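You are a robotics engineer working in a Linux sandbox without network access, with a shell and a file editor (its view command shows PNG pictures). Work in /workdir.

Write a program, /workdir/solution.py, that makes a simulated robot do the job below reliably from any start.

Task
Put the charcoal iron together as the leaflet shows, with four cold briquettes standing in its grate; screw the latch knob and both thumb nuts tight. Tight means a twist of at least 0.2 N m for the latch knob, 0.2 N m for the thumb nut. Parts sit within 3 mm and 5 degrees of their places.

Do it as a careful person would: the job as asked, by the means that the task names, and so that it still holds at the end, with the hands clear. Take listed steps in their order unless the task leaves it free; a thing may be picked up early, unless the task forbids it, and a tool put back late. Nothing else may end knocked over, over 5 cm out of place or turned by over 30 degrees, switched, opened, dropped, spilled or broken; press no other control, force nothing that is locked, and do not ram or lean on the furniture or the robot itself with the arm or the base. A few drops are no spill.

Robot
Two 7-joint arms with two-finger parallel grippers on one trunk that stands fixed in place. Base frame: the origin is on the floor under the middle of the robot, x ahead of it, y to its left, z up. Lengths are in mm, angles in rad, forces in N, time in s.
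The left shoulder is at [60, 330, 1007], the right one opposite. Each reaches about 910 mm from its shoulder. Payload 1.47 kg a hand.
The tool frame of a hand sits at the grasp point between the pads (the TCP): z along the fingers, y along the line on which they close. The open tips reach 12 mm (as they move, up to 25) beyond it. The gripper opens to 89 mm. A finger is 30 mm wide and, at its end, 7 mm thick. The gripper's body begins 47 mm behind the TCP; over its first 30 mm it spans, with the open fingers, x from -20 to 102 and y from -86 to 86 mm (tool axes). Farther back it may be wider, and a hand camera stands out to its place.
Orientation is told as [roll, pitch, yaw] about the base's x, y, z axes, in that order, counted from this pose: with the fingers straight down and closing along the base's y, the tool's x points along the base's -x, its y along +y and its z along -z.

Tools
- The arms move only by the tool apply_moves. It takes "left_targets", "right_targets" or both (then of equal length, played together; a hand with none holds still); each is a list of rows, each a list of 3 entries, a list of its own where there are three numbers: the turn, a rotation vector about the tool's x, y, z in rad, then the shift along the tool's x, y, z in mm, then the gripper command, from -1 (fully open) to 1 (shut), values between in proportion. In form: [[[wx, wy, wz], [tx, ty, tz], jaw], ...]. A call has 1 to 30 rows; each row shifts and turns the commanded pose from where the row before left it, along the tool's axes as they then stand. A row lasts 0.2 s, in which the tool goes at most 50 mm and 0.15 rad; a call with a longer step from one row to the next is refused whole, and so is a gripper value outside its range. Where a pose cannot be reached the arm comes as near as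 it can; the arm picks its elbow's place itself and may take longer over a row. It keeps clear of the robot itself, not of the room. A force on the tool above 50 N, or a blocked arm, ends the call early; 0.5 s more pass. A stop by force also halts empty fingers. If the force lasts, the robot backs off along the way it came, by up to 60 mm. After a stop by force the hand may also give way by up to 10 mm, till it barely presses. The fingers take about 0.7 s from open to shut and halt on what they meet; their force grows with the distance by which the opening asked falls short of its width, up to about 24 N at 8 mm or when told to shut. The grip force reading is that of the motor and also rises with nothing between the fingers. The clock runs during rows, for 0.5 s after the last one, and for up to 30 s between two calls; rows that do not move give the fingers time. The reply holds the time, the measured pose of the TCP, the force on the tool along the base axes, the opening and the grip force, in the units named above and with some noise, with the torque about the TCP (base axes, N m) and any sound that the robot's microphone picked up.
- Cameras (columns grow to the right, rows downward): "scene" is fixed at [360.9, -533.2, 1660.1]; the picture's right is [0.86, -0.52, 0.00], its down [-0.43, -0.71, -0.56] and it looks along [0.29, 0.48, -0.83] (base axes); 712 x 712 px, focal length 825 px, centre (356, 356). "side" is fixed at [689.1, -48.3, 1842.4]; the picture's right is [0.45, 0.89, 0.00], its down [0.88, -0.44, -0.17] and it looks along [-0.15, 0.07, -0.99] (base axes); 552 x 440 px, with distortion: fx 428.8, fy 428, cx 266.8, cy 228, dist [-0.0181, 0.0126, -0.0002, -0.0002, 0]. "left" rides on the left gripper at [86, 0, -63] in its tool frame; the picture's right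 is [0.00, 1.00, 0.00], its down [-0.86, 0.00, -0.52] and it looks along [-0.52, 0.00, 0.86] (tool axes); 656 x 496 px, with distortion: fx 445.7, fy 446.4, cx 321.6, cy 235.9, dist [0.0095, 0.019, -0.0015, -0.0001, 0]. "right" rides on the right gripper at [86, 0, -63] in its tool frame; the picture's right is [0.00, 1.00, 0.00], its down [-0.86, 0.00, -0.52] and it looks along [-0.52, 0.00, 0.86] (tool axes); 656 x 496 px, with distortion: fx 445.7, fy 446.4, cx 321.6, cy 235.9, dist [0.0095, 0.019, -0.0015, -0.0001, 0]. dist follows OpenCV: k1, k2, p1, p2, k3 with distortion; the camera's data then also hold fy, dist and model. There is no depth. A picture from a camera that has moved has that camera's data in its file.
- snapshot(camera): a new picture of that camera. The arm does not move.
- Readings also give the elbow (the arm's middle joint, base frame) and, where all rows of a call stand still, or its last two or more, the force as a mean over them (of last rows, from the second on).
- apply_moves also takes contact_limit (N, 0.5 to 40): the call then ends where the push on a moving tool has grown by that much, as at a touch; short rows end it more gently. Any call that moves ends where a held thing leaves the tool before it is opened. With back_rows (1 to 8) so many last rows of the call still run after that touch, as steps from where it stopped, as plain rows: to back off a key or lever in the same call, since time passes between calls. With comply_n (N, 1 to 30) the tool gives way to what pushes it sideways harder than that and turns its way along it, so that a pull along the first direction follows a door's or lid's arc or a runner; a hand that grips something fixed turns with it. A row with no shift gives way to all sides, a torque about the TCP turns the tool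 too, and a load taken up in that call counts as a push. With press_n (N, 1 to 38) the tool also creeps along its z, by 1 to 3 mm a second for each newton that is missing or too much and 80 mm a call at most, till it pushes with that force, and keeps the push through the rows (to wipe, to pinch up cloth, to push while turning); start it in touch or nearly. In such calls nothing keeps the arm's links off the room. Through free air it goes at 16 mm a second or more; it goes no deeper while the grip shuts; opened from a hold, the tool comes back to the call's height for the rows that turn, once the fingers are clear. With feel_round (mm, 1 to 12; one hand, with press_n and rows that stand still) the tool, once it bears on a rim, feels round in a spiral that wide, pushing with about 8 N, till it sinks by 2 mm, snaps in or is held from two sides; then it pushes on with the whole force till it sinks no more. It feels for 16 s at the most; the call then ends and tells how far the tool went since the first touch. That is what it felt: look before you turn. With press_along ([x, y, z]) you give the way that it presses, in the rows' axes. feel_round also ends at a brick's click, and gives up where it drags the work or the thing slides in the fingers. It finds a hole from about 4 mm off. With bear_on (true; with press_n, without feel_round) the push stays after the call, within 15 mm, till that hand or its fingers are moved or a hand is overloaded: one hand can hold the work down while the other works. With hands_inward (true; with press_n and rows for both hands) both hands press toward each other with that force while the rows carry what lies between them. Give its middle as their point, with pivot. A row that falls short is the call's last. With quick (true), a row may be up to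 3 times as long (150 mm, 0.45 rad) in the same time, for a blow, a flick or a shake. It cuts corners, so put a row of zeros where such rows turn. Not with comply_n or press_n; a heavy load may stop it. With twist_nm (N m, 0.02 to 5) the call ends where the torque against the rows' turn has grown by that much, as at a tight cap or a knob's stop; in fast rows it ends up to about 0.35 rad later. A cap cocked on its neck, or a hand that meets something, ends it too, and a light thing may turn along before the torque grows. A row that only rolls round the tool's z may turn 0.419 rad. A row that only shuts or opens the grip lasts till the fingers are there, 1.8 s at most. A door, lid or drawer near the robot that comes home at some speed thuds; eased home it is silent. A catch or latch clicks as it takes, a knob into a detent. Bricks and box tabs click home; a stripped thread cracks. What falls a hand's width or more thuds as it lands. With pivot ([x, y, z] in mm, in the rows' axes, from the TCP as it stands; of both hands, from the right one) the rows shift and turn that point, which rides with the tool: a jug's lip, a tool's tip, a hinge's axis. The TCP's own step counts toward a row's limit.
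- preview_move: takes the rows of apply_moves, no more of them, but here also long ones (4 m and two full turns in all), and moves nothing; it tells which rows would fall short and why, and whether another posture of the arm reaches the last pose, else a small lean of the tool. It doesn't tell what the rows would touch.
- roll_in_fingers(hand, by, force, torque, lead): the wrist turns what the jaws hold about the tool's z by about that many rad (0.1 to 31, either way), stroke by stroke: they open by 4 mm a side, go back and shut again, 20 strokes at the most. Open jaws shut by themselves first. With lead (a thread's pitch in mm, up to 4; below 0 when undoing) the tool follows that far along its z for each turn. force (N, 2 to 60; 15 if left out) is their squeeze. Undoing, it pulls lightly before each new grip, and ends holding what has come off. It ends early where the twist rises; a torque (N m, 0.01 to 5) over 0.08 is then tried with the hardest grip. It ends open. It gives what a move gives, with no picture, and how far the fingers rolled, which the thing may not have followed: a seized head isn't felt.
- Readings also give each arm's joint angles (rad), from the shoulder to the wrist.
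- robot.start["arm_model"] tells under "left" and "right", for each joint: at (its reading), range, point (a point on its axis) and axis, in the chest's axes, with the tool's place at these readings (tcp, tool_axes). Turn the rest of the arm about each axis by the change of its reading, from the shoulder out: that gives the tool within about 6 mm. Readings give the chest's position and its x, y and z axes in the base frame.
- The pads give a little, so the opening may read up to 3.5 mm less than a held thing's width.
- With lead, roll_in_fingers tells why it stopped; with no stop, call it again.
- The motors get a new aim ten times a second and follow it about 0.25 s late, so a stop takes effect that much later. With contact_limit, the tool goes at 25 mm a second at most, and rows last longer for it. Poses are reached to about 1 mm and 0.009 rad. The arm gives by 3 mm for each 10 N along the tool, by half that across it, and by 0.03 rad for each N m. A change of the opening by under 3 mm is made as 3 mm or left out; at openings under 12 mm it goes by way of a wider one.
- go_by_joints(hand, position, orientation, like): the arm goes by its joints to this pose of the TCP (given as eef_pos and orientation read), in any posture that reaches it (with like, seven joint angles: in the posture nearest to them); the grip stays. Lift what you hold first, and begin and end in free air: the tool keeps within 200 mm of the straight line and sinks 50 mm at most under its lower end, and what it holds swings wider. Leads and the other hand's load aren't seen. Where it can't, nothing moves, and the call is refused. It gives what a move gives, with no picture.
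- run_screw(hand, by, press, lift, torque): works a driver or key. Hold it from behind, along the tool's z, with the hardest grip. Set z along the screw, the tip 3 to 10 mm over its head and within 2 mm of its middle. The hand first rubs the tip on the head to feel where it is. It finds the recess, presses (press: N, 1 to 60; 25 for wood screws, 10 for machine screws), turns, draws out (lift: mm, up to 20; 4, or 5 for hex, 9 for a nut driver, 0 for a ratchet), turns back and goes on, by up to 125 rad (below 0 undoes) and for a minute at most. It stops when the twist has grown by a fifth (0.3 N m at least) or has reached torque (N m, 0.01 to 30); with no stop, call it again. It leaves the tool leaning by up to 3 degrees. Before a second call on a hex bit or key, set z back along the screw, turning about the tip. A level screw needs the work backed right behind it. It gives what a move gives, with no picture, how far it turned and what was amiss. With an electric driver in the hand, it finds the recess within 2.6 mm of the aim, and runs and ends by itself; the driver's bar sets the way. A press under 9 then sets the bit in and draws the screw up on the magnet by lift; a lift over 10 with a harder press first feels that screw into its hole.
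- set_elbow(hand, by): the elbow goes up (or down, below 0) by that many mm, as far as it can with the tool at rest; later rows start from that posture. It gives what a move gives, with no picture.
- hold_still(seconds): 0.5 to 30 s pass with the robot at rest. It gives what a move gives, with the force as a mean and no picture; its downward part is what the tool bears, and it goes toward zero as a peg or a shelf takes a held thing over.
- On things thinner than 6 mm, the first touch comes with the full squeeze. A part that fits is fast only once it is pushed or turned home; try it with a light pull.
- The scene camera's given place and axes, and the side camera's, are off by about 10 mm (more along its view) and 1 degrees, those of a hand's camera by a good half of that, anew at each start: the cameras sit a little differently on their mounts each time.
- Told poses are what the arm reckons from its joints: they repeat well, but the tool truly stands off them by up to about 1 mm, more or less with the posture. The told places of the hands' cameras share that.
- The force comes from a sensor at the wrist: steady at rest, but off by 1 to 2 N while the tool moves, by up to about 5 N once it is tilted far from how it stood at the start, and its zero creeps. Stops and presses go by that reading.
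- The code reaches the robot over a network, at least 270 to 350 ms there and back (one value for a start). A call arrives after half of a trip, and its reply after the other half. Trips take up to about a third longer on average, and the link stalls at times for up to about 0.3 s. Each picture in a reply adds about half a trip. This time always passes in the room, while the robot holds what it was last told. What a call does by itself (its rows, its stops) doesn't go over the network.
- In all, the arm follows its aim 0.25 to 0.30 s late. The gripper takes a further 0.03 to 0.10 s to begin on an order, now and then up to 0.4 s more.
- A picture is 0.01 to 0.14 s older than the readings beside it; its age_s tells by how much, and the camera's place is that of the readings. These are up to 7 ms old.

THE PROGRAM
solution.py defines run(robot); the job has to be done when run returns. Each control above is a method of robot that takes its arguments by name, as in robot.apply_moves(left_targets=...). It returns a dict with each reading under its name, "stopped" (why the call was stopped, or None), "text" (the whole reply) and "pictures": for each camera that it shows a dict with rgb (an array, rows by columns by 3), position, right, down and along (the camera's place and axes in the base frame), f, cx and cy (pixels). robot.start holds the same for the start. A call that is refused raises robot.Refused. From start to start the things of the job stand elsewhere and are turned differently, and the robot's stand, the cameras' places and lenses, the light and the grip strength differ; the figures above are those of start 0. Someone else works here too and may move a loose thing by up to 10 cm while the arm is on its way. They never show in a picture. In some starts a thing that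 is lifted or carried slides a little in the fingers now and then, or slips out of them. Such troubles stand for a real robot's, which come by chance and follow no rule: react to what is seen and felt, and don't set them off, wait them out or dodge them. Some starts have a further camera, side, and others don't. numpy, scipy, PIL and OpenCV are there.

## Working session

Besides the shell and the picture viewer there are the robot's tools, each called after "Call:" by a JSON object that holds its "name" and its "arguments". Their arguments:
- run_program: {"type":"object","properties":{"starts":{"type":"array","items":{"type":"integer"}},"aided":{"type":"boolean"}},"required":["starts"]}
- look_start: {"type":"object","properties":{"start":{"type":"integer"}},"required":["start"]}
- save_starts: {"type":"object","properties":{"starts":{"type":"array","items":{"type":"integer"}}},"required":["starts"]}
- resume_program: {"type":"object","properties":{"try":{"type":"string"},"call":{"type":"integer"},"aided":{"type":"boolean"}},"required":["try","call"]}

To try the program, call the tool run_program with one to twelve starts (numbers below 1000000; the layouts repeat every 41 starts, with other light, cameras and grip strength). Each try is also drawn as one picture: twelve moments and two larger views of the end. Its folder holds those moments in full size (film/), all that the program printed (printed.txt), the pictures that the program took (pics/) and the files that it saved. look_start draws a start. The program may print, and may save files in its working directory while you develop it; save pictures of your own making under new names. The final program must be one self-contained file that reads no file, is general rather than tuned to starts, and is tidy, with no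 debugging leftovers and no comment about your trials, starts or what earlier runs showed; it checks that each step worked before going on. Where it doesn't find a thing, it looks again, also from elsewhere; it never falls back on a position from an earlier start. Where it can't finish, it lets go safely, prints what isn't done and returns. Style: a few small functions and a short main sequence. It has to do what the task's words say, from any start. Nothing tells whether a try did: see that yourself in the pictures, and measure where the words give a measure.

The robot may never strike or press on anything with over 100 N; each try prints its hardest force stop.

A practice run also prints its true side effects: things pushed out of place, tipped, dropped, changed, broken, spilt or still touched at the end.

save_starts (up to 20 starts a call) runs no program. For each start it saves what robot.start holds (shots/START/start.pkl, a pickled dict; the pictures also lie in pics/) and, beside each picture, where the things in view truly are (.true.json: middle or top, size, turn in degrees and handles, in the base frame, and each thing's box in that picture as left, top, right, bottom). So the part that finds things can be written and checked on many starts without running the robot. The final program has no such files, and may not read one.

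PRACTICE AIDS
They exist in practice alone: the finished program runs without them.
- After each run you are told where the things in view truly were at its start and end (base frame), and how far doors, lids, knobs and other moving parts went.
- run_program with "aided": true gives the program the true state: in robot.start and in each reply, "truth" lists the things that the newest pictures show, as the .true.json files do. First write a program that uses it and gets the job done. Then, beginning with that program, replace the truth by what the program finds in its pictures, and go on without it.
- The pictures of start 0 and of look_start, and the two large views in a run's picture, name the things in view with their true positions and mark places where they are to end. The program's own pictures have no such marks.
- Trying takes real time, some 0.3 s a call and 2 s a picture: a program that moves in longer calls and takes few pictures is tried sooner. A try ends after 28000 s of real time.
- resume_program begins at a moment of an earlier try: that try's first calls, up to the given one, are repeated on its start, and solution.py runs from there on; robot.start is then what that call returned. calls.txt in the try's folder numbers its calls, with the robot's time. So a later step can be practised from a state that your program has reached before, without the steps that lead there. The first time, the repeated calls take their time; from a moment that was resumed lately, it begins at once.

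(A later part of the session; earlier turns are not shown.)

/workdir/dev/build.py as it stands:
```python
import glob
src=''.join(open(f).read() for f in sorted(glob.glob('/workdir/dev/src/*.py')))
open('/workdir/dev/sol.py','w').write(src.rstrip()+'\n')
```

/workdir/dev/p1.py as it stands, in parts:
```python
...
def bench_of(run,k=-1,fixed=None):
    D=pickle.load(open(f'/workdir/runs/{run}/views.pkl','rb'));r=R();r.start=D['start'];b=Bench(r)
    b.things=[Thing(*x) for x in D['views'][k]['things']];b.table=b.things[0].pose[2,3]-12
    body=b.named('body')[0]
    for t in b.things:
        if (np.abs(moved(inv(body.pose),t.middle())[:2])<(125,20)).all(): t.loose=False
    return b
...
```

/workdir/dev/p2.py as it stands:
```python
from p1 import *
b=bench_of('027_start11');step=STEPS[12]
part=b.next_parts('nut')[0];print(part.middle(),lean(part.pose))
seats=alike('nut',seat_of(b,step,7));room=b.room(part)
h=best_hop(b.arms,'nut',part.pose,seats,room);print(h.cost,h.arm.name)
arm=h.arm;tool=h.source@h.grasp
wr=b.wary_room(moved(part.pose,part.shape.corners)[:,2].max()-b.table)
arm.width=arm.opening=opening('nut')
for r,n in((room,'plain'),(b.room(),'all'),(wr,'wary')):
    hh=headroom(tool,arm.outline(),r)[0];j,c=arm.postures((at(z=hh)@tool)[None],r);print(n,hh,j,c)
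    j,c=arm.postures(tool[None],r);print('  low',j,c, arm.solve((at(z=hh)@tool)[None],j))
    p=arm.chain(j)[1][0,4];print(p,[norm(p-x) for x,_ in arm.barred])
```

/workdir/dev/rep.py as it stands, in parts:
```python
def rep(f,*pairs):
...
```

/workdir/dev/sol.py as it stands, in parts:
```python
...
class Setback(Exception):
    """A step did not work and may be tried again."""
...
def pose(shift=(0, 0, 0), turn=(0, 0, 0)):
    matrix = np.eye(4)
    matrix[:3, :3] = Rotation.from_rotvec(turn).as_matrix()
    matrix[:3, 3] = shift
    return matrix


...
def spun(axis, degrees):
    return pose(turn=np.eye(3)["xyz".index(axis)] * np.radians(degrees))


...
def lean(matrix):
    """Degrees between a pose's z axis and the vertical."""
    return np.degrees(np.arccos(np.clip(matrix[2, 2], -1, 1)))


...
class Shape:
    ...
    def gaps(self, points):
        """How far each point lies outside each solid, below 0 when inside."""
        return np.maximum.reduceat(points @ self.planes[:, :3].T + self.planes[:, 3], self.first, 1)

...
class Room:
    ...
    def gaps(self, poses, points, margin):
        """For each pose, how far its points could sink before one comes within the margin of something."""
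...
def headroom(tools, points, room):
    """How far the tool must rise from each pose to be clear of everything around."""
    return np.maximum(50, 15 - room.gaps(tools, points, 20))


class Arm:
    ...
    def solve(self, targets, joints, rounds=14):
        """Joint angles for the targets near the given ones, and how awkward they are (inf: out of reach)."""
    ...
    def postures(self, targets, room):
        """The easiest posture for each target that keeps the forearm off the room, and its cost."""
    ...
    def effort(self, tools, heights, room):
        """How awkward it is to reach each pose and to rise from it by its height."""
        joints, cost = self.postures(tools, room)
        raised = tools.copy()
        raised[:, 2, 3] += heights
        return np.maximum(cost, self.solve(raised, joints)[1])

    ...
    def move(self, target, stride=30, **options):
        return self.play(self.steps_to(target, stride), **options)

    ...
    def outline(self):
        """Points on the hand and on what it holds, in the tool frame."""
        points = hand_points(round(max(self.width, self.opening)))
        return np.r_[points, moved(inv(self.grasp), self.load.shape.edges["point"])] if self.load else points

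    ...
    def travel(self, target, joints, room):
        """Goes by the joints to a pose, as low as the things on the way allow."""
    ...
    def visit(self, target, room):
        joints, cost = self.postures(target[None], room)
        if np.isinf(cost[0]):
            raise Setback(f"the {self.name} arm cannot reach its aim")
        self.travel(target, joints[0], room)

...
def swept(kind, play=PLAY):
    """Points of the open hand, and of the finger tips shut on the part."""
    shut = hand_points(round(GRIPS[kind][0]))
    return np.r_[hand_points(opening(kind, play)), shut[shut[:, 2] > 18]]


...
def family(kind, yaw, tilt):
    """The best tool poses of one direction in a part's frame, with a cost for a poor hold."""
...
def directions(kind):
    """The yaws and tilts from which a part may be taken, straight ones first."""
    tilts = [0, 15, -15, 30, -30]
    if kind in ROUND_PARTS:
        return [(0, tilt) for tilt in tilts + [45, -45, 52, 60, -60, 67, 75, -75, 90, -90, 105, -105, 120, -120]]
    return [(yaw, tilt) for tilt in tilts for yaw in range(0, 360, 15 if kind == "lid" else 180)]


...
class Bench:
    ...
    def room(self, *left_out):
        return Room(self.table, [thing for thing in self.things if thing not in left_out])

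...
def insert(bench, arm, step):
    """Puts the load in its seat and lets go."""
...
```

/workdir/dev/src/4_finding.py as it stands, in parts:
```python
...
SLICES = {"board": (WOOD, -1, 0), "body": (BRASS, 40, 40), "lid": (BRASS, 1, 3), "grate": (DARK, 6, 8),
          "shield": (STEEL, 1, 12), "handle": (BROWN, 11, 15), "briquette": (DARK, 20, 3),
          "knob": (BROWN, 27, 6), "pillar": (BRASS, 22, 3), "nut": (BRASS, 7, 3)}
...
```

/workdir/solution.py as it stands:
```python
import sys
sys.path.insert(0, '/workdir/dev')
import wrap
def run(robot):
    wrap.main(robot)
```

```bash
cd /workdir; dev/lg 027_start10 372 440 190 | head -70; dev/lg 027_start10 743 770 190 | head -30
```

```text
[372 775s] = refit lid q0.53 moved [-0.1 0.5 0.3] est[514.1 51.1 871. ] lean0.2 err[ 0.1 0.1 -0. ] tilt0 dyaw-0.5
[372 775s] = refit knob q0.68 moved [ 1.2 0.3 -0.7] est[514.5 -37.4 843. ] lean0.6 err[-0.5 0.6 -0. ] tilt0
[372 775s] < sits True
[372 775s] ==== STEP 7 shield real 1296
[372 775s] > pick shield right cost1.5 at[ 554.5 -239.6 762.6] lean0 grasp[-0. 0. 17.3] tilt-0
[374 780s] . r 2 p [ 300. -480.1 1090.1] w 61.7 F [-0.3 0. 0. ] Tz -0.01 G 0.1 
[377 784s] = refit shield q0.80 moved [ 0.3 -0.1 -0. ] est[ 554.8 -239.7 762.6] lean0.1 err[-0.2 0.3 0.6] tilt0 dyaw-0.1
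[378 786s] . r 1 p [ 554.9 -240. 818.6] w 61.7 F [-0.3 -0.1 0.1] Tz -0.01 G 0.1 
[379 788s] . r 9 cl6 p [ 554.8 -239.9 778.7] w 61.7 F [-0.3 -0.2 0. ] Tz 0.0 G 0.1 
[380 791s] . r 2 p [ 554.6 -239.9 778.7] w 50.2 F [-0.8 -0.3 0. ] Tz 0.02 G 27.8 
[381 792s] . r 5 p [ 554.1 -240.2 829. ] w 50.2 F [-0.3 -0.1 -1.8] Tz 0.0 G 28.1 
[381 792s] > check_load 
[383 794s] < check_load slid[ 0.1 0.1 0.1 -0.1 0.4 0. ] q0.54 est[ 554.4 -240.1 812.5] lean0.3 err[ 0.4 -0.1 -0.5] tilt0 dyaw-0.1
[383 794s] > insert 
[383 794s] > carry 
[386 801s] ! SETBACK carry the shield slipped out
[386 801s] ! SETBACK insert the shield slipped out
[386 801s] > recover 
[387 803s] . r 5 p [ 524.1 33.8 1033.9] w 0.0 F [-0.2 -0.3 -0.2] Tz -0.01 G 21.0 
[387 803s] > search 
[388 805s] . r 2 p [ 524.3 34.1 1034.1] w 88.8 F [-0.3 -0.2 -0.1] Tz -0.01 G 0.1 
[391 808s] ? ELSEWHERE pillar [581.0, -171.0, 762.0] 90 10.0 57
[391 808s] ? ELSEWHERE handle [635.0, -254.0, 763.0] 0 -94.0 15
[401 826s] = candidates shield [(0.73, '[663.2 -32.9 754.2]', 0)]
[401 826s] > check_iron 
[408 836s] = refit lid q0.53 moved [-0.2 -0. 0.4] est[514. 50.5 871.1] lean0.1 err[ 0. -0.5 0.1] tilt0 dyaw-0.2
[408 836s] > pick shield left cost5.0 at[663.2 -32.9 754.2] lean0 grasp[-0. 0. 23.6] tilt-0
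[410 842s] . l 2 p [ 300.1 480.4 1089.6] w 61.7 F [0.3 0.2 0. ] Tz 0.0 G 0.0 
[414 849s] = refit shield q0.73 moved [ 0.3 -0.5 -0. ] est[663.5 -33.5 754.2] lean0.1 err[-0.5 -0.5 1.2] tilt0 dyaw0.2
[415 852s] . l 1 p [663.5 -33.3 815.9] w 61.7 F [0.2 0.1 0.2] Tz 0.01 G 0.0 
[416 854s] . l 9 cl6 p [663.8 -33. 775.8] w 61.7 F [0.5 0.1 0.2] Tz 0.0 G 0.0 
[417 856s] . l 2 p [664.1 -33.2 779.3] w 0.0 F [ 0.4 0.6 -0.1] Tz 0.0 G 19.7 STOP row 1 the force on the tool passed its limit at 50 N (the readings are from after the stop); the commanded p
[417 856s] ! SETBACK pick the shield is not rightly between the fingers
[417 856s] > recover 
[418 857s] . l 2 p [665. -33.6 780. ] w 10.9 F [0.7 0.3 0.5] Tz 0.01 G 0.0 
[419 859s] . l 5 p [664.9 -33.6 829.6] w 10.9 F [ 0.4 0.3 -0.4] Tz 0.0 G 0.0 
[419 859s] > check_iron 
[420 861s] . l 2 p [665. -33.6 829.5] w 88.8 F [ 0.4 0.4 -0.3] Tz 0.0 G 0.1 
[429 875s] = refit lid q0.54 moved [-0.2 0.5 -0.2] est[514. 51.1 870.5] lean0.1 err[ 0. 0.1 -0.5] tilt0 dyaw-0.3
[429 875s] > pick shield left cost5.2 at[663.5 -33.5 754.2] lean0 grasp[ 0. -0. 23.6] tilt-0
[430 877s] . l 2 p [548.5 52.3 996.7] w 60.7 F [ 0.4 -0.2 0.2] Tz 0.0 G 0.0 
[434 883s] = refit shield q0.71 moved [-2.3 1.2 -0. ] est[661.2 -32.3 754.1] lean0.1 err[-0.8 -0.3 1.1] tilt0 dyaw0.0
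[435 885s] . l 1 p [661. -32.4 816.7] w 60.7 F [0. 0.1 0.3] Tz 0.01 G 0.0 
[436 888s] . l 9 cl6 p [661.7 -31.9 775.4] w 60.7 F [0.1 0.3 0. ] Tz 0.01 G 0.0 
[437 890s] . l 2 p [661.8 -32.2 778.7] w 0.0 F [-1.4 1.3 6.5] Tz -0.01 G 22.8 
[437 890s] ! SETBACK pick the shield is not rightly between the fingers
[437 890s] > recover 
[438 892s] . l 2 p [661.9 -32. 779.8] w 10.9 F [ 1.2 -0.6 2. ] Tz 0.01 G 0.2 
[439 894s] . l 5 p [662.1 -32. 825.5] w 10.9 F [ 0. 0.1 -0.6] Tz 0.0 G 0.0 
[439 894s] > check_iron 
[440 896s] . l 2 p [662.1 -32. 825.7] w 88.4 F [ 0. 0.1 -0.1] Tz -0.01 G 0.0 
[743 1395s] = refit lid q0.54 moved [-0.2 0. 0.2] est[514. 50.6 870.9] lean0.2 err[ 0. -0.4 -0.1] tilt0 dyaw-0.3
[743 1395s] > pick shield right cost17.9 at[679.9 -46.2 751.7] lean10 grasp[-5.7 0. 22.8] tilt15
[744 1400s] . r 2 p [534.2 79.9 997. ] w 56.8 F [ 0.2 0.1 -0.2] Tz 0.0 G 0.0 
[747 1404s] = refit shield q0.84 moved [-0.1 -0.2 0. ] est[679.8 -46.4 751.7] lean9.7 err[-0.2 -0.4 -0.3] tilt10 dyaw-0.1
[748 1406s] . r 1 p [680. -51.5 813.7] w 56.8 F [-0.3 -0.3 -0.4] Tz -0.01 G 0.1 
[749 1409s] . r 9 cl6 p [680. -51.5 772.6] w 56.8 F [-0.4 -0.5 -0.5] Tz -0.01 G 0.1 
[750 1410s] . r 2 p [679.9 -51.5 772.6] w 50.2 F [-0.5 -0.5 -0.3] Tz -0.01 G 27.5 
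[751 1412s] . r 5 p [679.3 -51.7 822.1] w 50.2 F [-0.5 -0.5 -2.6] Tz -0.01 G 27.5 
[751 1412s] > check_load 
[753 1414s] < check_load slid[-0.2 -0.1 -0.1 0.1 0.3 -0.2] q0.85 est[679.7 -45.6 801.9] lean10.1 err[-0.3 0.4 -0.1] tilt10 dyaw-0.3
[753 1414s] > insert 
[753 1414s] > carry 
[756 1422s] > check_load 
[758 1423s] < check_load slid[ 0.2 -0.1 0.2 0.1 -0. -0. ] q0.79 est[514.5 80.7 936.8] lean0.2 err[-0.5 -0.3 -0.2] tilt0 dyaw-0.4
[758 1423s] = refit lid q0.53 moved [-0.1 -0.6 0.1] est[514.1 49.9 870.8] lean0.0 err[ 0.1 -1.1 -0.2] tilt0 dyaw-0.3
[758 1423s] > lower 
[759 1425s] . r 2 cl8 p [514.1 74.1 947.8] w 50.2 F [-0.3 -0.5 -2.2] Tz -0.01 G 27.8 
[760 1428s] . r 6 cl4 p [514.1 74.1 932.2] w 50.2 F [-0.4 -0.3 -2.3] Tz -0.01 G 27.8 
[761 1435s] . r 30 {'press_n': 6, 'comply_n': 2} p [515. 75. 860.] w 50.2 F [-0.7 -1.2 4.6] Tz -0.05 G 28.1 
[761 1435s] < lower True off[0.7 0.5 0.2]
[761 1435s] > release 
[762 1437s] . r 2 p [515. 75. 860.] w 58.4 F [-0.3 -0.4 -0.3] Tz -0.01 G 0.0 
[763 1439s] . r 5 p [514.4 74.6 905.2] w 58.4 F [-0.5 -0.2 -0.5] Tz -0.02 G 0.0 
[763 1439s] > sits 
[764 1441s] . r 2 p [514.4 74.9 905.3] w 88.4 F [-0.5 -0.2 -0.5] Tz -0.02 G 0.1 
```

```bash
cd /workdir/dev; cat rep.py; cat > /tmp/e1.py <<'E'
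from rep import rep
rep(5,'''    def visit(self, target, room):
        joints, cost = self.postures(target[None], room)
        if np.isinf(cost[0]):
            raise Setback(f"the {self.name} arm cannot reach its aim")
        self.travel(target, joints[0], room)

    def hover(self, tool, room):
        """Goes to where a straight way down leads to the pose."""
        self.visit(at(z=headroom(tool, self.outline(), room)[0]) @ tool, room)
''','''    def visit(self, target, room, height=0):
        """Goes to a pose, or to that height over it in a posture from which the way down is easy."""
        ends = np.array([at(z=height) @ target, target])
        joints, above = self.solve(ends[[0, 0]], self.postures(ends, room)[0])
        below = self.solve(ends[[1, 1]], joints)[1]
        cost = above + np.minimum(below, 20)
        if np.isinf(cost.min()):
            raise Setback(f"the {self.name} arm cannot reach its aim")
        self.travel(ends[0], joints[cost.argmin()], room)

    def hover(self, tool, room):
        """Goes to where a straight way down leads to the pose."""
        self.visit(tool, room, headroom(tool, self.outline(), room)[0])
''','''        self.load = self.grasp = self.taken = None
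''','''        self.load = self.grasp = self.taken = None
        self.failures = []
''','''    def read(self, reply):''','''    def failed_near(self, tools):
        """For each pose, how often taking a part in about that way has failed."""
        return sum((norm((tools - failure)[..., :3, :] * (40, 40, 40, 1), axis=(-2, -1)) < 20 for failure in self.failures), 0)

    def read(self, reply):''')
rep(6,'''            cost[free] += arm.effort(easiest, heights + 5, room)[:, None]
''','''            cost[free] += arm.effort(easiest, heights + 5, room)[:, None] + 5 * arm.failed_near(tools[free])
''','''105, -105, 120, -120]]''','''105, -105, 120, -120, 135, -135]]''',
'''    if lean(place) < 8:
''','''    if abs(place[2, 2]) > 0.99:
''')
rep(4,'''for tilt, step in ((0, 360), (30, 60), (60, 45), (90, 20)) for yaw in range(0, 360, step)]''',
'''for tilt, step in tilts for yaw in range(0, 360, step)]''',
'''    pivot = at(z=SLICES[kind][1])
''','''    pivot, tilts = at(z=SLICES[kind][1]), [(0, 360), (30, 60), (60, 45), (90, 20)] + [(180, 360)] * (kind == "nut")
''','''    elif is_round and abs(lean(place) - 90) < 6:
''','''    elif is_round and lean(place) > 165:
        attitude = spun("y", 180)
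    elif is_round and abs(lean(place) - 90) < 6:
''','''if abs(gap) < 3 and kind not in ("grate", "shield") else level''','''if abs(gap) < 3 and kind != "grate" else level''')
E
sed -n 1,5p /tmp/e1.py >/dev/null; grep -n "grate\", \"shield\"" src/4_finding.py; cat o1.py | head -50
```

```text
def rep(f,*pairs):
    f='/workdir/dev/src/'+[x for x in sorted(__import__('os').listdir('/workdir/dev/src')) if x.startswith(str(f))][0]
    s=open(f).read()
    for a,b in zip(pairs[::2],pairs[1::2]):
        assert s.count(a)==1,(s.count(a),a)
        s=s.replace(a,b)
    open(f,'w').write(s)
    exec(open('/workdir/dev/build.py').read())
107:    level = at(z=-gap) @ level if abs(gap) < 3 and kind not in ("grate", "shield") else level
"offline: survey on saved views"
import sys,time
from data import *
for s in map(int,sys.argv[1:]):
    arms,views,T=load(s);t0=time.time()
    b=Bench.__new__(Bench);b.arms=list(arms.values());b.active=b.arms[0];b.things=[];b.table=TABLE
    over=[v for k,v in enumerate(views) if k==0 or v.arm is not views[k-1].arm];it=iter(over)
    b.look=lambda *a:[next(it)];b.tour=lambda *a:[v for v in views if v not in over] if not a else print('  TOUR') or [];b.look_around=lambda p,*a:print('  around',p,b.missing()) or []
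    import sol;c0=sol.candidates;Q=[]
    def cand(kind,n,*a):
        r=c0(kind,n+1,*a);Q.append(kind[:2]+':'+','.join(f'{q:.2f}' for q,_ in r));return r[:n]
    sol.candidates=cand
    try: b.survey()
    except Setback as e: print(e)
    sol.candidates=c0
    out=[]
    for t in b.things:
        if t.kind in('board','leaflet'): continue
        m=t.middle();o=min([x for x in T if x['kind']==t.kind],key=lambda x:norm(x['centre']-m));d=norm(o['centre']-m)
        if d>2.5 or abs(lean(t.pose)-o['tilt'])>4: out.append(f"{t.kind} {d:.1f} {lean(t.pose):.0f}~{o['tilt']}")
    print(s,round(time.time()-t0),' '.join(Q),out,flush=True)
    pickle.dump(([a.calibration for a in b.arms],[(t.kind,t.pose) for t in b.things]),open(f'/tmp/all{s}.pkl','wb'))
```

```bash
cd /workdir/dev; python3 - <<'E'
s=open('/tmp/e1.py').read()
s=s.replace("self.failures = []","self.tried = []")
s=s.replace('''    def failed_near(self, tools):
        """For each pose, how often taking a part in about that way has failed."""
        return sum((norm((tools - failure)[..., :3, :] * (40, 40, 40, 1), axis=(-2, -1)) < 20 for failure in self.failures), 0)
''','''    def repetition(self, tools):
        """For each pose, a cost for how often about the same one has been tried in this step."""
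        return sum(5 * (norm((tools - tried) * (40, 40, 40, 1), axis=(-2, -1)) < 20) for tried in self.tried)
''').replace("5 * arm.failed_near(tools[free])","arm.repetition(tools[free])")
s=s.replace('''        self.visit(tool, room, headroom(''','''        self.tried.append(tool)
        self.visit(tool, room, headroom(''')
s+='''
rep(6,"""np.where(reach < 20, np.inf, -reach / 10)
""","""np.where(reach < 20, np.inf, -reach / 10)
        cost += arm.repetition(tools)
""")
rep(8,"""    part = None
    for attempt in range(12):""","""    part = None
    for arm in bench.arms:
        arm.tried.clear()
    for attempt in range(12):""",
"""    if part.kind == "lid":
        arm.move(tool @ at(z=5), stride=1, contact_limit=3)
""","""    if part.kind == "lid" or part.kind == "shield" and bench.room(part).gaps(tool, swept("shield"), 0)[0] < 2.2:
        arm.move(at(z=-5) @ tool, stride=1, contact_limit=3)
""")
'''
open('/tmp/e1.py','w').write(s)
E
cp /tmp/e1.py e1.py; python3 e1.py; rm e1.py; python3 p2.py | head -3; grep -n "arm.visit\|\.visit(" src/*.py
python3 - <<'E'
import sys; sys.path.insert(0,'/workdir/dev')
from p1 import *
b=bench_of('027_start11');
for k in ('shield','lid'):
  for yaw,t in directions(k)[:3]:
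    g,c=family(k,yaw,t);print(k,yaw,t,[(str(x[:3,3].round(1)),round(float(y),1)) for x,y in zip(g[:8],c)])
for t in (105,120,135,-120,-135):
    g,c=family('nut',0,t);print(t,[(str(x[:3,3].round(1)),round(float(y),1)) for x,y in zip(g[:4],c)])
E
```

```text
[ 342.35 -151.94  753.3 ] 61.82043880786152
5.0738048145395105 left
plain 50.0 [[ 1.38  0.51  0.01  2.07 -1.46  1.06 -2.93]] [inf]
src/5_arm.py:215:        self.visit(tool, room, headroom(tool, self.outline(), room)[0])
src/7_bench.py:36:            arm.visit(arm.rest, self.wary_room())
shield 0 0 [('[-0.   0.  14.3]', 1.5), ('[-0.   0.  17.3]', 1.5), ('[-0.   0.  19.8]', 2.2), ('[-0.   0.  22.3]', 2.2), ('[-7.   0.  14.3]', 2.2), ('[-7.   0.  17.3]', 2.2), ('[ 7.   0.  14.3]', 2.2), ('[ 7.   0.  17.3]', 2.2)]
shield 180 0 [('[ 0.  -0.  14.3]', 1.5), ('[ 0.  -0.  17.3]', 1.5), ('[ 0.  -0.  19.8]', 2.2), ('[ 0.  -0.  22.3]', 2.2), ('[ 7.  -0.  14.3]', 2.2), ('[ 7.  -0.  17.3]', 2.2), ('[-7.   0.  14.3]', 2.2), ('[-7.   0.  17.3]', 2.2)]
shield 0 15 [('[ 3.3  0.  13.8]', 1.4), ('[ 4.1  0.  16.7]', 1.4), ('[ 4.7  0.  19.1]', 1.6), ('[-3.5  0.  15.6]', 2.1), ('[10.1  0.  12. ]', 2.1), ('[10.8  0.  14.9]', 2.1), ('[11.5  0.  17.3]', 2.1), ('[-2.7  0.  18.5]', 2.2)]
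lid 0 0 [('[-30.5   0.   31.7]', 4.1), ('[-30.5   0.   34.2]', 4.7), ('[-37.5   0.   31.7]', 4.8), ('[-23.5   0.   31.7]', 4.8), ('[-30.5   0.   35.5]', 5.3), ('[-37.5   0.   34.2]', 5.4), ('[-23.5   0.   34.2]', 5.4), ('[-30.5   0.   36.7]', 5.6)]
lid 15 0 [('[-30.5  -0.   31.7]', 4.0), ('[-30.5  -0.   34.2]', 4.6), ('[-37.3  -1.8  31.7]', 4.7), ('[-23.7   1.8  31.7]', 4.7), ('[-30.5  -0.   35.5]', 5.2), ('[-37.3  -1.8  34.2]', 5.3), ('[-23.7   1.8  34.2]', 5.3), ('[-30.5  -0.   36.7]', 5.5)]
lid 30 0 [('[-30.5  -0.   31.7]', 3.7), ('[-30.5  -0.   34.2]', 4.3), ('[-36.6  -3.5  31.7]', 4.4), ('[-24.4   3.5  31.7]', 4.4), ('[-30.5  -0.   35.5]', 4.9), ('[-36.6  -3.5  34.2]', 5.0), ('[-24.4   3.5  34.2]', 5.0), ('[-30.5  -0.   36.7]', 5.2)]
105 [('[14.6  0.   5.1]', 0.7), ('[17.5  0.   4.3]', 0.8), ('[19.9  0.   3.7]', 1.3), ('[16.4  0.  11.9]', 1.4)]
120 [('[13.1  0.   1.5]', 0.7), ('[15.7  0.  -0. ]', 0.8), ('[17.8  0.  -1.3]', 1.3), ('[16.6  0.   7.5]', 1.4)]
135 [('[10.7  0.  -1.7]', 0.7), ('[12.8  0.  -3.8]', 0.8), ('[14.5  0.  -5.5]', 1.3), ('[15.6  0.   3.3]', 1.4)]
-120 [('[-13.1   0.    1.5]', 0.7), ('[-15.7   0.   -0. ]', 0.8), ('[-17.8   0.   -1.3]', 1.3), ('[-16.6   0.    7.5]', 1.4)]
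-135 [('[-10.7   0.   -1.7]', 0.7), ('[-12.8   0.   -3.8]', 0.8), ('[-14.5   0.   -5.5]', 1.3), ('[-15.6   0.    3.3]', 1.4)]
```

```bash
cd /workdir/dev; timeout 500 python3 o1.py 0 4 2>&1 | tail; python3 -m pyflakes sol.py 2>&1 | head; cp sol.py sol_028.py; cp /workdir/solution.py wrapper_solution.py; cp sol.py /workdir/solution.py; wc sol.py
```

```text
Traceback (most recent call last):
  File "/workdir/dev/o1.py", line 5, in <module>
    arms,views,T=load(s);t0=time.time()
                 ~~~~^^^
  File "/workdir/dev/data.py", line 10, in load
    d=pickle.load(open(SETS[s],'rb'));r=R();r.start=d['start']
                       ~~~~^^^
KeyError: 0
python3.13: No module named pyflakes
 1577  9895 79406 sol.py
```

```bash
cd /workdir/dev; grep -n SETS data.py | head -3; timeout 550 python3 o1.py 4 5 2>&1 | tail
```

```text
7:SETS={int(f.split('start')[1].split('/')[0]):f for f in sorted(glob.glob('/workdir/runs/01[78]_start*/survey.pkl'))}
10:    d=pickle.load(open(SETS[s],'rb'));r=R();r.start=d['start']
4 37 bo:0.62,0.12 li:0.62,0.16 gr:0.60,0.25 sh:0.81,0.41 ha:0.78 br:0.68,0.67,0.64,0.60,0.23 kn:0.75 pi:0.73,0.66,0.29 nu:0.69,0.69,0.36 []
5 41 bo:0.69,0.14 li:0.64,0.17 gr:0.50,0.15 sh:0.88,0.49 ha:0.81,0.28 br:0.71,0.68,0.65,0.64,0.37 kn:0.69 pi:0.65,0.60,0.33 nu:0.78,0.72,0.38 []
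```

```bash
cd /workdir/dev; (timeout 560 python3 o1.py 1 13 17 19 2 > /tmp/oa.txt 2>&1 &  timeout 560 python3 o1.py 21 26 30 7 9 > /tmp/ob.txt 2>&1; wait); cat /tmp/oa.txt /tmp/ob.txt
```

```text
1 68 bo:0.67,0.12 li:0.59,0.21 gr:0.64,0.22 sh:0.84,0.40 ha:0.80,0.23 br:0.66,0.64,0.64,0.60,0.51 kn:0.76,0.07 pi:0.70,0.69,0.29 nu:0.75,0.66,0.40 []
13 71 bo:0.59,0.20 li:0.62,0.19 gr:0.64,0.17 sh:0.80,0.43 ha:0.78,0.22 br:0.64,0.63,0.62,0.58,0.44 kn:0.66,0.09 pi:0.65,0.54,0.36 nu:0.70,0.69,0.40 []
17 76 bo:0.61,0.17 li:0.56,0.21 gr:0.61,0.15 sh:0.85,0.42 ha:0.75 br:0.60,0.60,0.59,0.56,0.47 kn:0.70,0.26 pi:0.65,0.60,0.35 nu:0.65,0.64,0.43 []
19 64 bo:0.65,0.16 li:0.64,0.19 gr:0.64,0.24 sh:0.82,0.41 ha:0.79,0.21 br:0.73,0.71,0.67,0.58,0.47 kn:0.64 pi:0.69,0.66,0.35 nu:0.73,0.69,0.42 []
2 67 bo:0.68,0.15 li:0.64,0.17 gr:0.69,0.18 sh:0.85,0.41 ha:0.86,0.26 br:0.72,0.71,0.70,0.67,0.31 kn:0.77,0.09 pi:0.74,0.66,0.36 nu:0.78,0.68,0.37 []
21 65 bo:0.68,0.18 li:0.61,0.16 gr:0.69,0.21 sh:0.87,0.40 ha:0.82,0.32 br:0.80,0.72,0.71,0.69,0.31 kn:0.71,0.18 pi:0.70,0.67,0.34 nu:0.76,0.70,0.36 []
26 71 bo:0.73,0.11 li:0.68,0.18 gr:0.70,0.17 sh:0.88,0.47 ha:0.86,0.22 br:0.78,0.73,0.72,0.51,0.40 kn:0.71 pi:0.77,0.72,0.30 nu:0.77,0.72,0.32 []
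30 67 bo:0.67,0.13 li:0.62,0.17 gr:0.59,0.20 sh:0.84,0.51 ha:0.78,0.25 br:0.63,0.60,0.55,0.55,0.46 kn:0.68 pi:0.66,0.59,0.29 nu:0.71,0.65,0.39 []
7 70 bo:0.52,0.13 li:0.59,0.17 gr:0.50,0.17 sh:0.76,0.42 ha:0.80,0.23 gr:0.70,0.20 br:0.74,0.73,0.69,0.66,0.33 kn:0.79,0.13 pi:0.78,0.76,0.31 nu:0.74,0.73,0.41 []
9 66 bo:0.65,0.14 li:0.60,0.16 gr:0.71,0.19 sh:0.85,0.36 ha:0.88,0.16 br:0.67,0.65,0.64,0.62,0.28 kn:0.69,0.21 pi:0.68,0.68,0.28 nu:0.69,0.64,0.36 []
```

Call:
{"name": "run_program", "arguments": {"starts": [11,10,18,20,22,23,24,25,28,29], "aided": false}}

```text
start 11: the program ran to its end; ended at 1455 s after 668 calls; force stops 0; side effects: none; picture: runs/028_start11/film.png
truly, at the start (base frame, mm): fire grate middle [433.0, 291.0, 775.0], turned -74.0 degrees; charcoal briquette middle [616.0, 270.0, 772.0], turned -9.0 degrees; charcoal briquette middle [544.0, 123.0, 772.0], turned -170.0 degrees; charcoal briquette middle [558.0, 402.0, 760.0], turned 162.0 degrees; charcoal briquette middle [620.0, 112.0, 772.0], turned 96.0 degrees; iron lid middle [435.0, -345.0, 801.0], turned -90.0 degrees; heat shield middle [555.0, -340.0, 762.0], turned -90.0 degrees; handle pillar middle [419.0, -44.0, 774.0], turned 100.0 degrees; handle pillar middle [335.0, -292.0, 762.0], turned -142.0 degrees; wooden handle middle [645.0, -310.0, 763.0], turned -104.0 degrees; latch knob middle [412.0, 2.0, 766.0], turned -64.0 degrees; thumb nut middle [342.0, -152.0, 753.0], turned -99.0 degrees; thumb nut middle [653.0, -53.0, 759.0], turned -40.0 degrees; charcoal iron middle [515.0, -48.0, 794.0], turned -90.0 degrees; iron parts board middle [510.0, -50.0, 752.0], turned -90.0 degrees
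truly, at the end (base frame, mm): fire grate middle [513.0, -29.0, 787.0], turned -90.0 degrees; charcoal briquette middle [513.0, -98.0, 792.0], turned 79.0 degrees; charcoal briquette middle [514.0, 10.0, 792.0], turned -169.0 degrees; charcoal briquette middle [514.0, -62.0, 792.0], turned -4.0 degrees; charcoal briquette middle [514.0, 46.0, 792.0], turned -152.0 degrees; iron lid middle [514.0, -49.0, 871.0], turned -90.0 degrees; heat shield middle [513.0, -18.0, 839.0], turned 90.0 degrees; handle pillar middle [514.0, -83.0, 863.0], turned 102.0 degrees; handle pillar middle [514.0, 46.0, 863.0], turned 12.0 degrees; wooden handle middle [514.0, -19.0, 897.0], turned -90.0 degrees; latch knob middle [514.0, -138.0, 843.0], turned 5.0 degrees; thumb nut middle [513.0, -84.0, 915.0], turned -166.0 degrees; thumb nut middle [514.0, 46.0, 915.0], turned 77.0 degrees
The iron is put together.

start 10: the program ran to its end; ended at 2485 s after 1421 calls; force stops 0; side effects: none; picture: runs/028_start10/film.png
truly, at the start (base frame, mm): fire grate middle [416.0, 382.0, 775.0], turned -141.0 degrees; charcoal briquette middle [651.0, 260.0, 772.0], turned 3.0 degrees; charcoal briquette middle [454.0, 209.0, 772.0], turned -84.0 degrees; charcoal briquette middle [364.0, 130.0, 772.0], turned -56.0 degrees; charcoal briquette middle [668.0, 66.0, 772.0], turned -148.0 degrees; iron lid middle [435.0, -245.0, 801.0], turned -90.0 degrees; heat shield middle [555.0, -240.0, 762.0], turned -90.0 degrees; handle pillar middle [656.0, 340.0, 774.0], turned 161.0 degrees; handle pillar middle [610.0, -123.0, 774.0], turned 27.0 degrees; wooden handle middle [630.0, -240.0, 763.0], turned -90.0 degrees; latch knob middle [317.0, -182.0, 754.0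], turned 160.0 degrees; thumb nut middle [640.0, 161.0, 759.0], turned 165.0 degrees; thumb nut middle [695.0, -99.0, 747.0], turned -87.0 degrees; charcoal iron middle [515.0, 52.0, 794.0], turned -90.0 degrees; iron parts board middle [510.0, 50.0, 752.0], turned -90.0 degrees
truly, at the end (base frame, mm): fire grate middle [514.0, 71.0, 787.0], turned -90.0 degrees; charcoal briquette middle [513.0, 110.0, 792.0], turned -141.0 degrees; charcoal briquette middle [514.0, 39.0, 792.0], turned -94.0 degrees; charcoal briquette middle [514.0, 145.0, 792.0], turned 179.0 degrees; charcoal briquette middle [514.0, 2.0, 792.0], turned 96.0 degrees; iron lid middle [514.0, 51.0, 871.0], turned -90.0 degrees; heat shield middle [476.0, 95.0, 826.0], turned 87.0 degrees; handle pillar middle [656.0, 340.0, 774.0], turned 161.0 degrees; handle pillar middle [610.0, -123.0, 774.0], turned 27.0 degrees; wooden handle middle [630.0, -240.0, 763.0], turned -90.0 degrees; latch knob middle [515.0, -38.0, 843.0], turned -50.0 degrees; thumb nut middle [640.0, 161.0, 759.0], turned 165.0 degrees; thumb nut middle [695.0, -99.0, 747.0], turned -87.0 degrees
Setback: the grate is not where it was.
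Setback: the shield slipped out.
Setback: there is no way to bring the shield to its seat.
Setback: there is no way to bring the shield to its seat.
Setback: there is no way to bring the shield to its seat.
Setback: there is no way to bring the shield to its seat.
Setback: there is no way to bring the shield to its seat.
Setback: there is no way to bring the shield to its seat.
Setback: there is no way to bring the shield to its seat.
Setback: there is no way to bring the shield to its seat.
Setback: there is no way to bring the shield to its seat.
Setback: there is no way to bring the shield to its seat.
Setback: there is no way to bring the shield to its seat.
Not done: shield, pillar, pillar, handle, nut, nut.

start 18: the program ran to its end; ended at 1747 s after 824 calls; force stops 0; side effects: none; picture: runs/028_start18/film.png
truly, at the start (base frame, mm): fire grate middle [467.0, 249.0, 775.0], turned -36.0 degrees; charcoal briquette middle [702.0, 194.0, 754.0], turned 96.0 degrees; charcoal briquette middle [588.0, 427.0, 760.0], turned -70.0 degrees; charcoal briquette middle [485.0, 398.0, 760.0], turned -2.0 degrees; charcoal briquette middle [616.0, 178.0, 772.0], turned -179.0 degrees; iron lid middle [428.0, -381.0, 801.0], turned 98.0 degrees; heat shield middle [555.0, -340.0, 762.0], turned -90.0 degrees; handle pillar middle [646.0, 252.0, 774.0], turned 129.0 degrees; handle pillar middle [519.0, 115.0, 774.0], turned 8.0 degrees; wooden handle middle [630.0, -340.0, 763.0], turned -90.0 degrees; latch knob middle [658.0, -220.0, 766.0], turned 131.0 degrees; thumb nut middle [547.0, -220.0, 759.0], turned -108.0 degrees; thumb nut middle [340.0, 111.0, 750.0], turned -66.0 degrees; charcoal iron middle [515.0, -48.0, 794.0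], turned -90.0 degrees; iron parts board middle [510.0, -50.0, 752.0], turned -90.0 degrees
truly, at the end (base frame, mm): fire grate middle [514.0, -30.0, 787.0], turned -90.0 degrees; charcoal briquette middle [514.0, -99.0, 792.0], turned -136.0 degrees; charcoal briquette middle [514.0, 45.0, 792.0], turned 125.0 degrees; charcoal briquette middle [514.0, 8.0, 792.0], turned 14.0 degrees; charcoal briquette middle [514.0, -64.0, 792.0], turned 105.0 degrees; iron lid middle [514.0, -49.0, 871.0], turned -90.0 degrees; heat shield middle [515.0, -19.0, 839.0], turned 90.0 degrees; handle pillar middle [515.0, 46.0, 863.0], turned -36.0 degrees; handle pillar middle [515.0, -84.0, 863.0], turned -6.0 degrees; wooden handle middle [515.0, -18.0, 897.0], turned -90.0 degrees; latch knob middle [515.0, -138.0, 843.0], turned 156.0 degrees; thumb nut middle [514.0, 46.0, 915.0], turned -117.0 degrees; thumb nut middle [514.0, -84.0, 915.0], turned 129.0 degrees
Setback: the lid does not go into its seat.
Setback: the lid slipped out.
Setback: the knob does not go into its seat.
Setback: the right arm was refused a move: it found no way there; nothing moved.
The iron is put together.

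start 20: the program ran to its end; ended at 1518 s after 693 calls; force stops 0; side effects: none; picture: runs/028_start20/film.png
truly, at the start (base frame, mm): fire grate middle [484.0, 248.0, 775.0], turned 87.0 degrees; charcoal briquette middle [641.0, 118.0, 772.0], turned 164.0 degrees; charcoal briquette middle [395.0, 117.0, 772.0], turned -28.0 degrees; charcoal briquette middle [617.0, 176.0, 772.0], turned 30.0 degrees; charcoal briquette middle [636.0, 253.0, 772.0], turned -44.0 degrees; iron lid middle [435.0, -395.0, 801.0], turned -90.0 degrees; heat shield middle [555.0, -390.0, 762.0], turned -90.0 degrees; handle pillar middle [320.0, -82.0, 762.0], turned 153.0 degrees; handle pillar middle [323.0, 62.0, 762.0], turned 160.0 degrees; wooden handle middle [655.0, -309.0, 763.0], turned -90.0 degrees; latch knob middle [559.0, -273.0, 766.0], turned 88.0 degrees; thumb nut middle [611.0, 11.0, 759.0], turned -158.0 degrees; thumb nut middle [335.0, -382.0, 747.0], turned 111.0 degrees; charcoal iron middle [515.0, -98.0, 794.0], turned -90.0 degrees; iron parts board middle [510.0, -100.0, 752.0], turned -90.0 degrees; iron leaflet middle [807.0, -99.0, 873.0], turned -96.0 degrees
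truly, at the end (base frame, mm): fire grate middle [513.0, -79.0, 787.0], turned -90.0 degrees; charcoal briquette middle [512.0, -113.0, 792.0], turned -18.0 degrees; charcoal briquette middle [513.0, -5.0, 792.0], turned -57.0 degrees; charcoal briquette middle [514.0, -41.0, 792.0], turned 135.0 degrees; charcoal briquette middle [513.0, -149.0, 792.0], turned 60.0 degrees; iron lid middle [514.0, -99.0, 871.0], turned -90.0 degrees; heat shield middle [515.0, -69.0, 839.0], turned -90.0 degrees; handle pillar middle [514.0, -4.0, 863.0], turned 18.0 degrees; handle pillar middle [514.0, -133.0, 863.0], turned 159.0 degrees; wooden handle middle [513.0, -69.0, 897.0], turned -90.0 degrees; latch knob middle [515.0, -188.0, 843.0], turned -26.0 degrees; thumb nut middle [514.0, -3.0, 915.0], turned -117.0 degrees; thumb nut middle [514.0, -133.0, 915.0], turned -1.0 degrees
Setback: the nut slipped out.
The iron is put together.

start 22: the program ran to its end; ended at 1506 s after 672 calls; force stops 0; side effects: none; picture: runs/028_start22/film.png
truly, at the start (base frame, mm): fire grate middle [350.0, 343.0, 775.0], turned 1.0 degrees; charcoal briquette middle [612.0, 215.0, 772.0], turned -77.0 degrees; charcoal briquette middle [459.0, 470.0, 754.0], turned 177.0 degrees; charcoal briquette middle [271.0, 145.0, 760.0], turned -96.0 degrees; charcoal briquette middle [588.0, 342.0, 772.0], turned 62.0 degrees; iron lid middle [385.0, -295.0, 801.0], turned -90.0 degrees; heat shield middle [505.0, -290.0, 762.0], turned -90.0 degrees; handle pillar middle [357.0, 42.0, 774.0], turned -85.0 degrees; handle pillar middle [544.0, 217.0, 774.0], turned 122.0 degrees; wooden handle middle [580.0, -290.0, 763.0], turned -90.0 degrees; latch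 knob middle [274.0, -134.0, 754.0], turned 50.0 degrees; thumb nut middle [389.0, 208.0, 759.0], turned 91.0 degrees; thumb nut middle [358.0, 113.0, 759.0], turned -107.0 degrees; charcoal iron middle [465.0, 2.0, 794.0], turned -90.0 degrees; iron parts board middle [460.0, 0.0, 752.0], turned -90.0 degrees
truly, at the end (base frame, mm): fire grate middle [466.0, 21.0, 787.0], turned -90.0 degrees; charcoal briquette middle [466.0, 60.0, 792.0], turned 26.0 degrees; charcoal briquette middle [467.0, -47.0, 792.0], turned 48.0 degrees; charcoal briquette middle [466.0, 95.0, 792.0], turned -80.0 degrees; iron lid middle [464.0, 1.0, 871.0], turned -90.0 degrees; heat shield middle [464.0, 32.0, 839.0], turned -90.0 degrees; handle pillar middle [464.0, -33.0, 863.0], turned 138.0 degrees; handle pillar middle [464.0, 96.0, 863.0], turned 106.0 degrees; wooden handle middle [464.0, 31.0, 897.0], turned -90.0 degrees; latch knob middle [464.0, -88.0, 843.0], turned 153.0 degrees; thumb nut middle [464.0, 96.0, 915.0], turned 179.0 degrees; thumb nut middle [464.0, -34.0, 915.0], turned -122.0 degrees
The iron is put together.

start 23: the program ran to its end; ended at 1433 s after 654 calls; force stops 0; side effects: none; picture: runs/028_start23/film.png
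truly, at the start (base frame, mm): fire grate middle [421.0, 453.0, 775.0], turned -101.0 degrees; charcoal briquette middle [666.0, 334.0, 772.0], turned 115.0 degrees; charcoal briquette middle [660.0, 192.0, 772.0], turned 53.0 degrees; charcoal briquette middle [565.0, 373.0, 772.0], turned -150.0 degrees; charcoal briquette middle [487.0, 264.0, 772.0], turned -119.0 degrees; iron lid middle [435.0, -245.0, 801.0], turned -90.0 degrees; heat shield middle [555.0, -240.0, 762.0], turned -90.0 degrees; handle pillar middle [371.0, -11.0, 774.0], turned -90.0 degrees; handle pillar middle [338.0, 236.0, 762.0], turned -116.0 degrees; wooden handle middle [630.0, -240.0, 763.0], turned -90.0 degrees; latch knob middle [328.0, -14.0, 754.0], turned -69.0 degrees; thumb nut middle [648.0, 35.0, 759.0], turned -94.0 degrees; thumb nut middle [326.0, 304.0, 747.0], turned -166.0 degrees; charcoal iron middle [515.0, 52.0, 794.0], turned -90.0 degrees; iron parts board middle [510.0, 50.0, 752.0], turned -90.0 degrees
truly, at the end (base frame, mm): fire grate middle [514.0, 70.0, 787.0], turned -90.0 degrees; charcoal briquette middle [514.0, 146.0, 792.0], turned -157.0 degrees; charcoal briquette middle [513.0, 37.0, 792.0], turned 40.0 degrees; charcoal briquette middle [513.0, 1.0, 792.0], turned -63.0 degrees; charcoal briquette middle [513.0, 109.0, 792.0], turned 45.0 degrees; iron lid middle [514.0, 51.0, 871.0], turned -90.0 degrees; heat shield middle [515.0, 82.0, 839.0], turned 90.0 degrees; handle pillar middle [514.0, 17.0, 863.0], turned 27.0 degrees; handle pillar middle [515.0, 146.0, 863.0], turned -12.0 degrees; wooden handle middle [514.0, 81.0, 897.0], turned -90.0 degrees; latch knob middle [515.0, -38.0, 843.0], turned -154.0 degrees; thumb nut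 middle [514.0, 146.0, 915.0], turned -98.0 degrees; thumb nut middle [514.0, 16.0, 915.0], turned 163.0 degrees
The iron is put together.

start 24: the program ran to its end; ended at 1363 s after 656 calls; force stops 0; side effects: none; picture: runs/028_start24/film.png
truly, at the start (base frame, mm): fire grate middle [435.0, 303.0, 775.0], turned -90.0 degrees; charcoal briquette middle [525.0, 289.0, 772.0], turned -19.0 degrees; charcoal briquette middle [450.0, 167.0, 772.0], turned -124.0 degrees; charcoal briquette middle [529.0, 208.0, 772.0], turned 140.0 degrees; charcoal briquette middle [657.0, 325.0, 772.0], turned -44.0 degrees; iron lid middle [395.0, -372.0, 801.0], turned -111.0 degrees; heat shield middle [555.0, -290.0, 762.0], turned -90.0 degrees; handle pillar middle [688.0, 73.0, 762.0], turned 83.0 degrees; handle pillar middle [330.0, 262.0, 762.0], turned -110.0 degrees; wooden handle middle [641.0, -321.0, 763.0], turned -72.0 degrees; latch knob middle [615.0, -174.0, 766.0], turned 9.0 degrees; thumb nut middle [644.0, 147.0, 759.0], turned 142.0 degrees; thumb nut middle [380.0, 151.0, 759.0], turned 95.0 degrees; charcoal iron middle [515.0, 2.0, 794.0], turned -90.0 degrees; iron parts board middle [510.0, 0.0, 752.0], turned -90.0 degrees
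truly, at the end (base frame, mm): fire grate middle [514.0, 20.0, 787.0], turned -90.0 degrees; charcoal briquette middle [514.0, 94.0, 792.0], turned -125.0 degrees; charcoal briquette middle [514.0, -49.0, 792.0], turned -111.0 degrees; iron lid middle [515.0, 1.0, 871.0], turned -90.0 degrees; heat shield middle [515.0, 31.0, 839.0], turned 90.0 degrees; handle pillar middle [515.0, -34.0, 863.0], turned -82.0 degrees; handle pillar middle [515.0, 96.0, 863.0], turned 145.0 degrees; wooden handle middle [515.0, 30.0, 897.0], turned 90.0 degrees; latch knob middle [516.0, -88.0, 843.0], turned -20.0 degrees; thumb nut middle [515.0, 96.0, 915.0], turned -130.0 degrees; thumb nut middle [515.0, -34.0, 915.0], turned -69.0 degrees
The iron is put together.

start 25: the program ran to its end; ended at 1476 s after 691 calls; force stops 0; side effects: none; picture: runs/028_start25/film.png
truly, at the start (base frame, mm): fire grate middle [485.0, 253.0, 775.0], turned -90.0 degrees; charcoal briquette middle [483.0, 127.0, 772.0], turned -14.0 degrees; charcoal briquette middle [684.0, 422.0, 754.0], turned -174.0 degrees; charcoal briquette middle [383.0, 24.0, 760.0], turned -47.0 degrees; charcoal briquette middle [545.0, 411.0, 754.0], turned 4.0 degrees; iron lid middle [485.0, -345.0, 801.0], turned -90.0 degrees; heat shield middle [605.0, -340.0, 762.0], turned -90.0 degrees; handle pillar middle [698.0, 69.0, 774.0], turned 129.0 degrees; handle pillar middle [603.0, 228.0, 774.0], turned 23.0 degrees; wooden handle middle [712.0, -140.0, 763.0], turned -103.0 degrees; latch knob middle [533.0, 125.0, 766.0], turned -51.0 degrees; thumb nut middle [741.0, 82.0, 747.0], turned -10.0 degrees; thumb nut middle [423.0, 105.0, 759.0], turned 74.0 degrees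; charcoal iron middle [565.0, -49.0, 794.0], turned -90.0 degrees; iron parts board middle [560.0, -50.0, 752.0], turned -90.0 degrees
truly, at the end (base frame, mm): fire grate middle [565.0, -29.0, 787.0], turned -90.0 degrees; charcoal briquette middle [565.0, 9.0, 792.0], turned -158.0 degrees; charcoal briquette middle [565.0, -62.0, 792.0], turned -39.0 degrees; charcoal briquette middle [565.0, 45.0, 792.0], turned 75.0 degrees; charcoal briquette middle [565.0, -99.0, 792.0], turned 165.0 degrees; iron lid middle [564.0, -49.0, 871.0], turned -90.0 degrees; heat shield middle [565.0, -20.0, 839.0], turned -90.0 degrees; handle pillar middle [565.0, -84.0, 863.0], turned -143.0 degrees; handle pillar middle [565.0, 46.0, 863.0], turned 24.0 degrees; wooden handle middle [564.0, -19.0, 897.0], turned -91.0 degrees; latch knob middle [564.0, -138.0, 843.0], turned -145.0 degrees; thumb nut middle [564.0, -84.0, 915.0], turned -74.0 degrees; thumb nut middle [565.0, 46.0, 915.0], turned 59.0 degrees
Setback: the briquette slipped out.
The iron is put together.

start 28: the program ran to its end; ended at 1437 s after 644 calls; force stops 0; side effects: none; picture: runs/028_start28/film.png
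truly, at the start (base frame, mm): fire grate middle [526.0, 380.0, 775.0], turned 28.0 degrees; charcoal briquette middle [718.0, 103.0, 772.0], turned 36.0 degrees; charcoal briquette middle [710.0, 172.0, 772.0], turned 66.0 degrees; charcoal briquette middle [701.0, 452.0, 760.0], turned -13.0 degrees; charcoal briquette middle [629.0, 250.0, 772.0], turned 116.0 degrees; iron lid middle [535.0, -295.0, 801.0], turned -90.0 degrees; heat shield middle [655.0, -290.0, 762.0], turned -90.0 degrees; handle pillar middle [674.0, 300.0, 774.0], turned -8.0 degrees; handle pillar middle [788.0, 125.0, 762.0], turned 66.0 degrees; wooden handle middle [721.0, -321.0, 763.0], turned 96.0 degrees; latch knob middle [756.0, -155.0, 766.0], turned -121.0 degrees; thumb nut middle [418.0, 163.0, 747.0], turned 15.0 degrees; thumb nut middle [439.0, -38.0, 750.0], turned 105.0 degrees; charcoal iron middle [615.0, 2.0, 794.0], turned -90.0 degrees; iron parts board middle [610.0, 0.0, 752.0], turned -90.0 degrees
truly, at the end (base frame, mm): fire grate middle [614.0, 20.0, 787.0], turned -90.0 degrees; charcoal briquette middle [615.0, -49.0, 792.0], turned 136.0 degrees; charcoal briquette middle [614.0, 94.0, 792.0], turned 170.0 degrees; charcoal briquette middle [614.0, -13.0, 792.0], turned 64.0 degrees; charcoal briquette middle [614.0, 58.0, 792.0], turned -34.0 degrees; iron lid middle [614.0, 1.0, 871.0], turned -90.0 degrees; heat shield middle [615.0, 31.0, 839.0], turned 90.0 degrees; handle pillar middle [615.0, 95.0, 863.0], turned -145.0 degrees; handle pillar middle [615.0, -34.0, 863.0], turned 48.0 degrees; wooden handle middle [615.0, 30.0, 897.0], turned 90.0 degrees; latch knob middle [615.0, -88.0, 843.0], turned -62.0 degrees; thumb nut middle [615.0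, 96.0, 915.0], turned -13.0 degrees; thumb nut middle [614.0, -34.0, 915.0], turned -119.0 degrees
The iron is put together.

start 29: the program ran to its end; ended at 1461 s after 676 calls; force stops 0; side effects: none; picture: runs/028_start29/film.png
truly, at the start (base frame, mm): fire grate middle [509.0, 229.0, 775.0], turned -95.0 degrees; charcoal briquette middle [735.0, 120.0, 772.0], turned 144.0 degrees; charcoal briquette middle [659.0, 76.0, 772.0], turned -44.0 degrees; charcoal briquette middle [763.0, 2.0, 772.0], turned -88.0 degrees; charcoal briquette middle [609.0, 189.0, 772.0], turned -90.0 degrees; iron lid middle [535.0, -395.0, 801.0], turned -90.0 degrees; heat shield middle [655.0, -390.0, 762.0], turned -90.0 degrees; handle pillar middle [425.0, -45.0, 750.0], turned -77.0 degrees; handle pillar middle [793.0, -174.0, 750.0], turned -90.0 degrees; wooden handle middle [730.0, -390.0, 763.0], turned -90.0 degrees; latch knob middle [415.0, -280.0, 754.0], turned -140.0 degrees; thumb nut middle [760.0, -128.0, 759.0], turned -97.0 degrees; thumb nut middle [566.0, 98.0, 759.0], turned -92.0 degrees; charcoal iron middle [615.0, -98.0, 794.0], turned -90.0 degrees; iron parts board middle [610.0, -100.0, 752.0], turned -90.0 degrees
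truly, at the end (base frame, mm): fire grate middle [615.0, -80.0, 787.0], turned -90.0 degrees; charcoal briquette middle [616.0, -114.0, 792.0], turned 83.0 degrees; charcoal briquette middle [616.0, -6.0, 792.0], turned -177.0 degrees; charcoal briquette middle [615.0, -150.0, 792.0], turned -152.0 degrees; charcoal briquette middle [616.0, -42.0, 792.0], turned 14.0 degrees; iron lid middle [616.0, -99.0, 871.0], turned -90.0 degrees; heat shield middle [616.0, -69.0, 839.0], turned 90.0 degrees; handle pillar middle [616.0, -4.0, 863.0], turned 29.0 degrees; handle pillar middle [616.0, -133.0, 863.0], turned 180.0 degrees; wooden handle middle [616.0, -70.0, 897.0], turned 90.0 degrees; latch knob middle [615.0, -188.0, 843.0], turned -172.0 degrees; thumb nut middle [616.0, -134.0, 915.0], turned -109.0 degrees; thumb nut middle [616.0, -4.0, 915.0], turned 41.0 degrees
The iron is put together.
```

```bash
cd /workdir
ls runs/028_start10 runs/028_start10/film; ls runs/028_start10/pics | wc -l; head -5 runs/028_start10/calls.txt
```

```text
runs/028_start10:
calls.txt
film
film.png
pics
printed.txt
solution.py

runs/028_start10/film:
00_0s.png
01_56s.png
02_119s.png
03_222s.png
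04_355s.png
05_555s.png
06_857s.png
07_1058s.png
08_1302s.png
09_1606s.png
10_2078s.png
11_2485s.png
722
1 3.3 s go_by_joints
2 6.3 s go_by_joints
3 8.8 s go_by_joints
4 11.3 s go_by_joints
5 13.7 s go_by_joints
```

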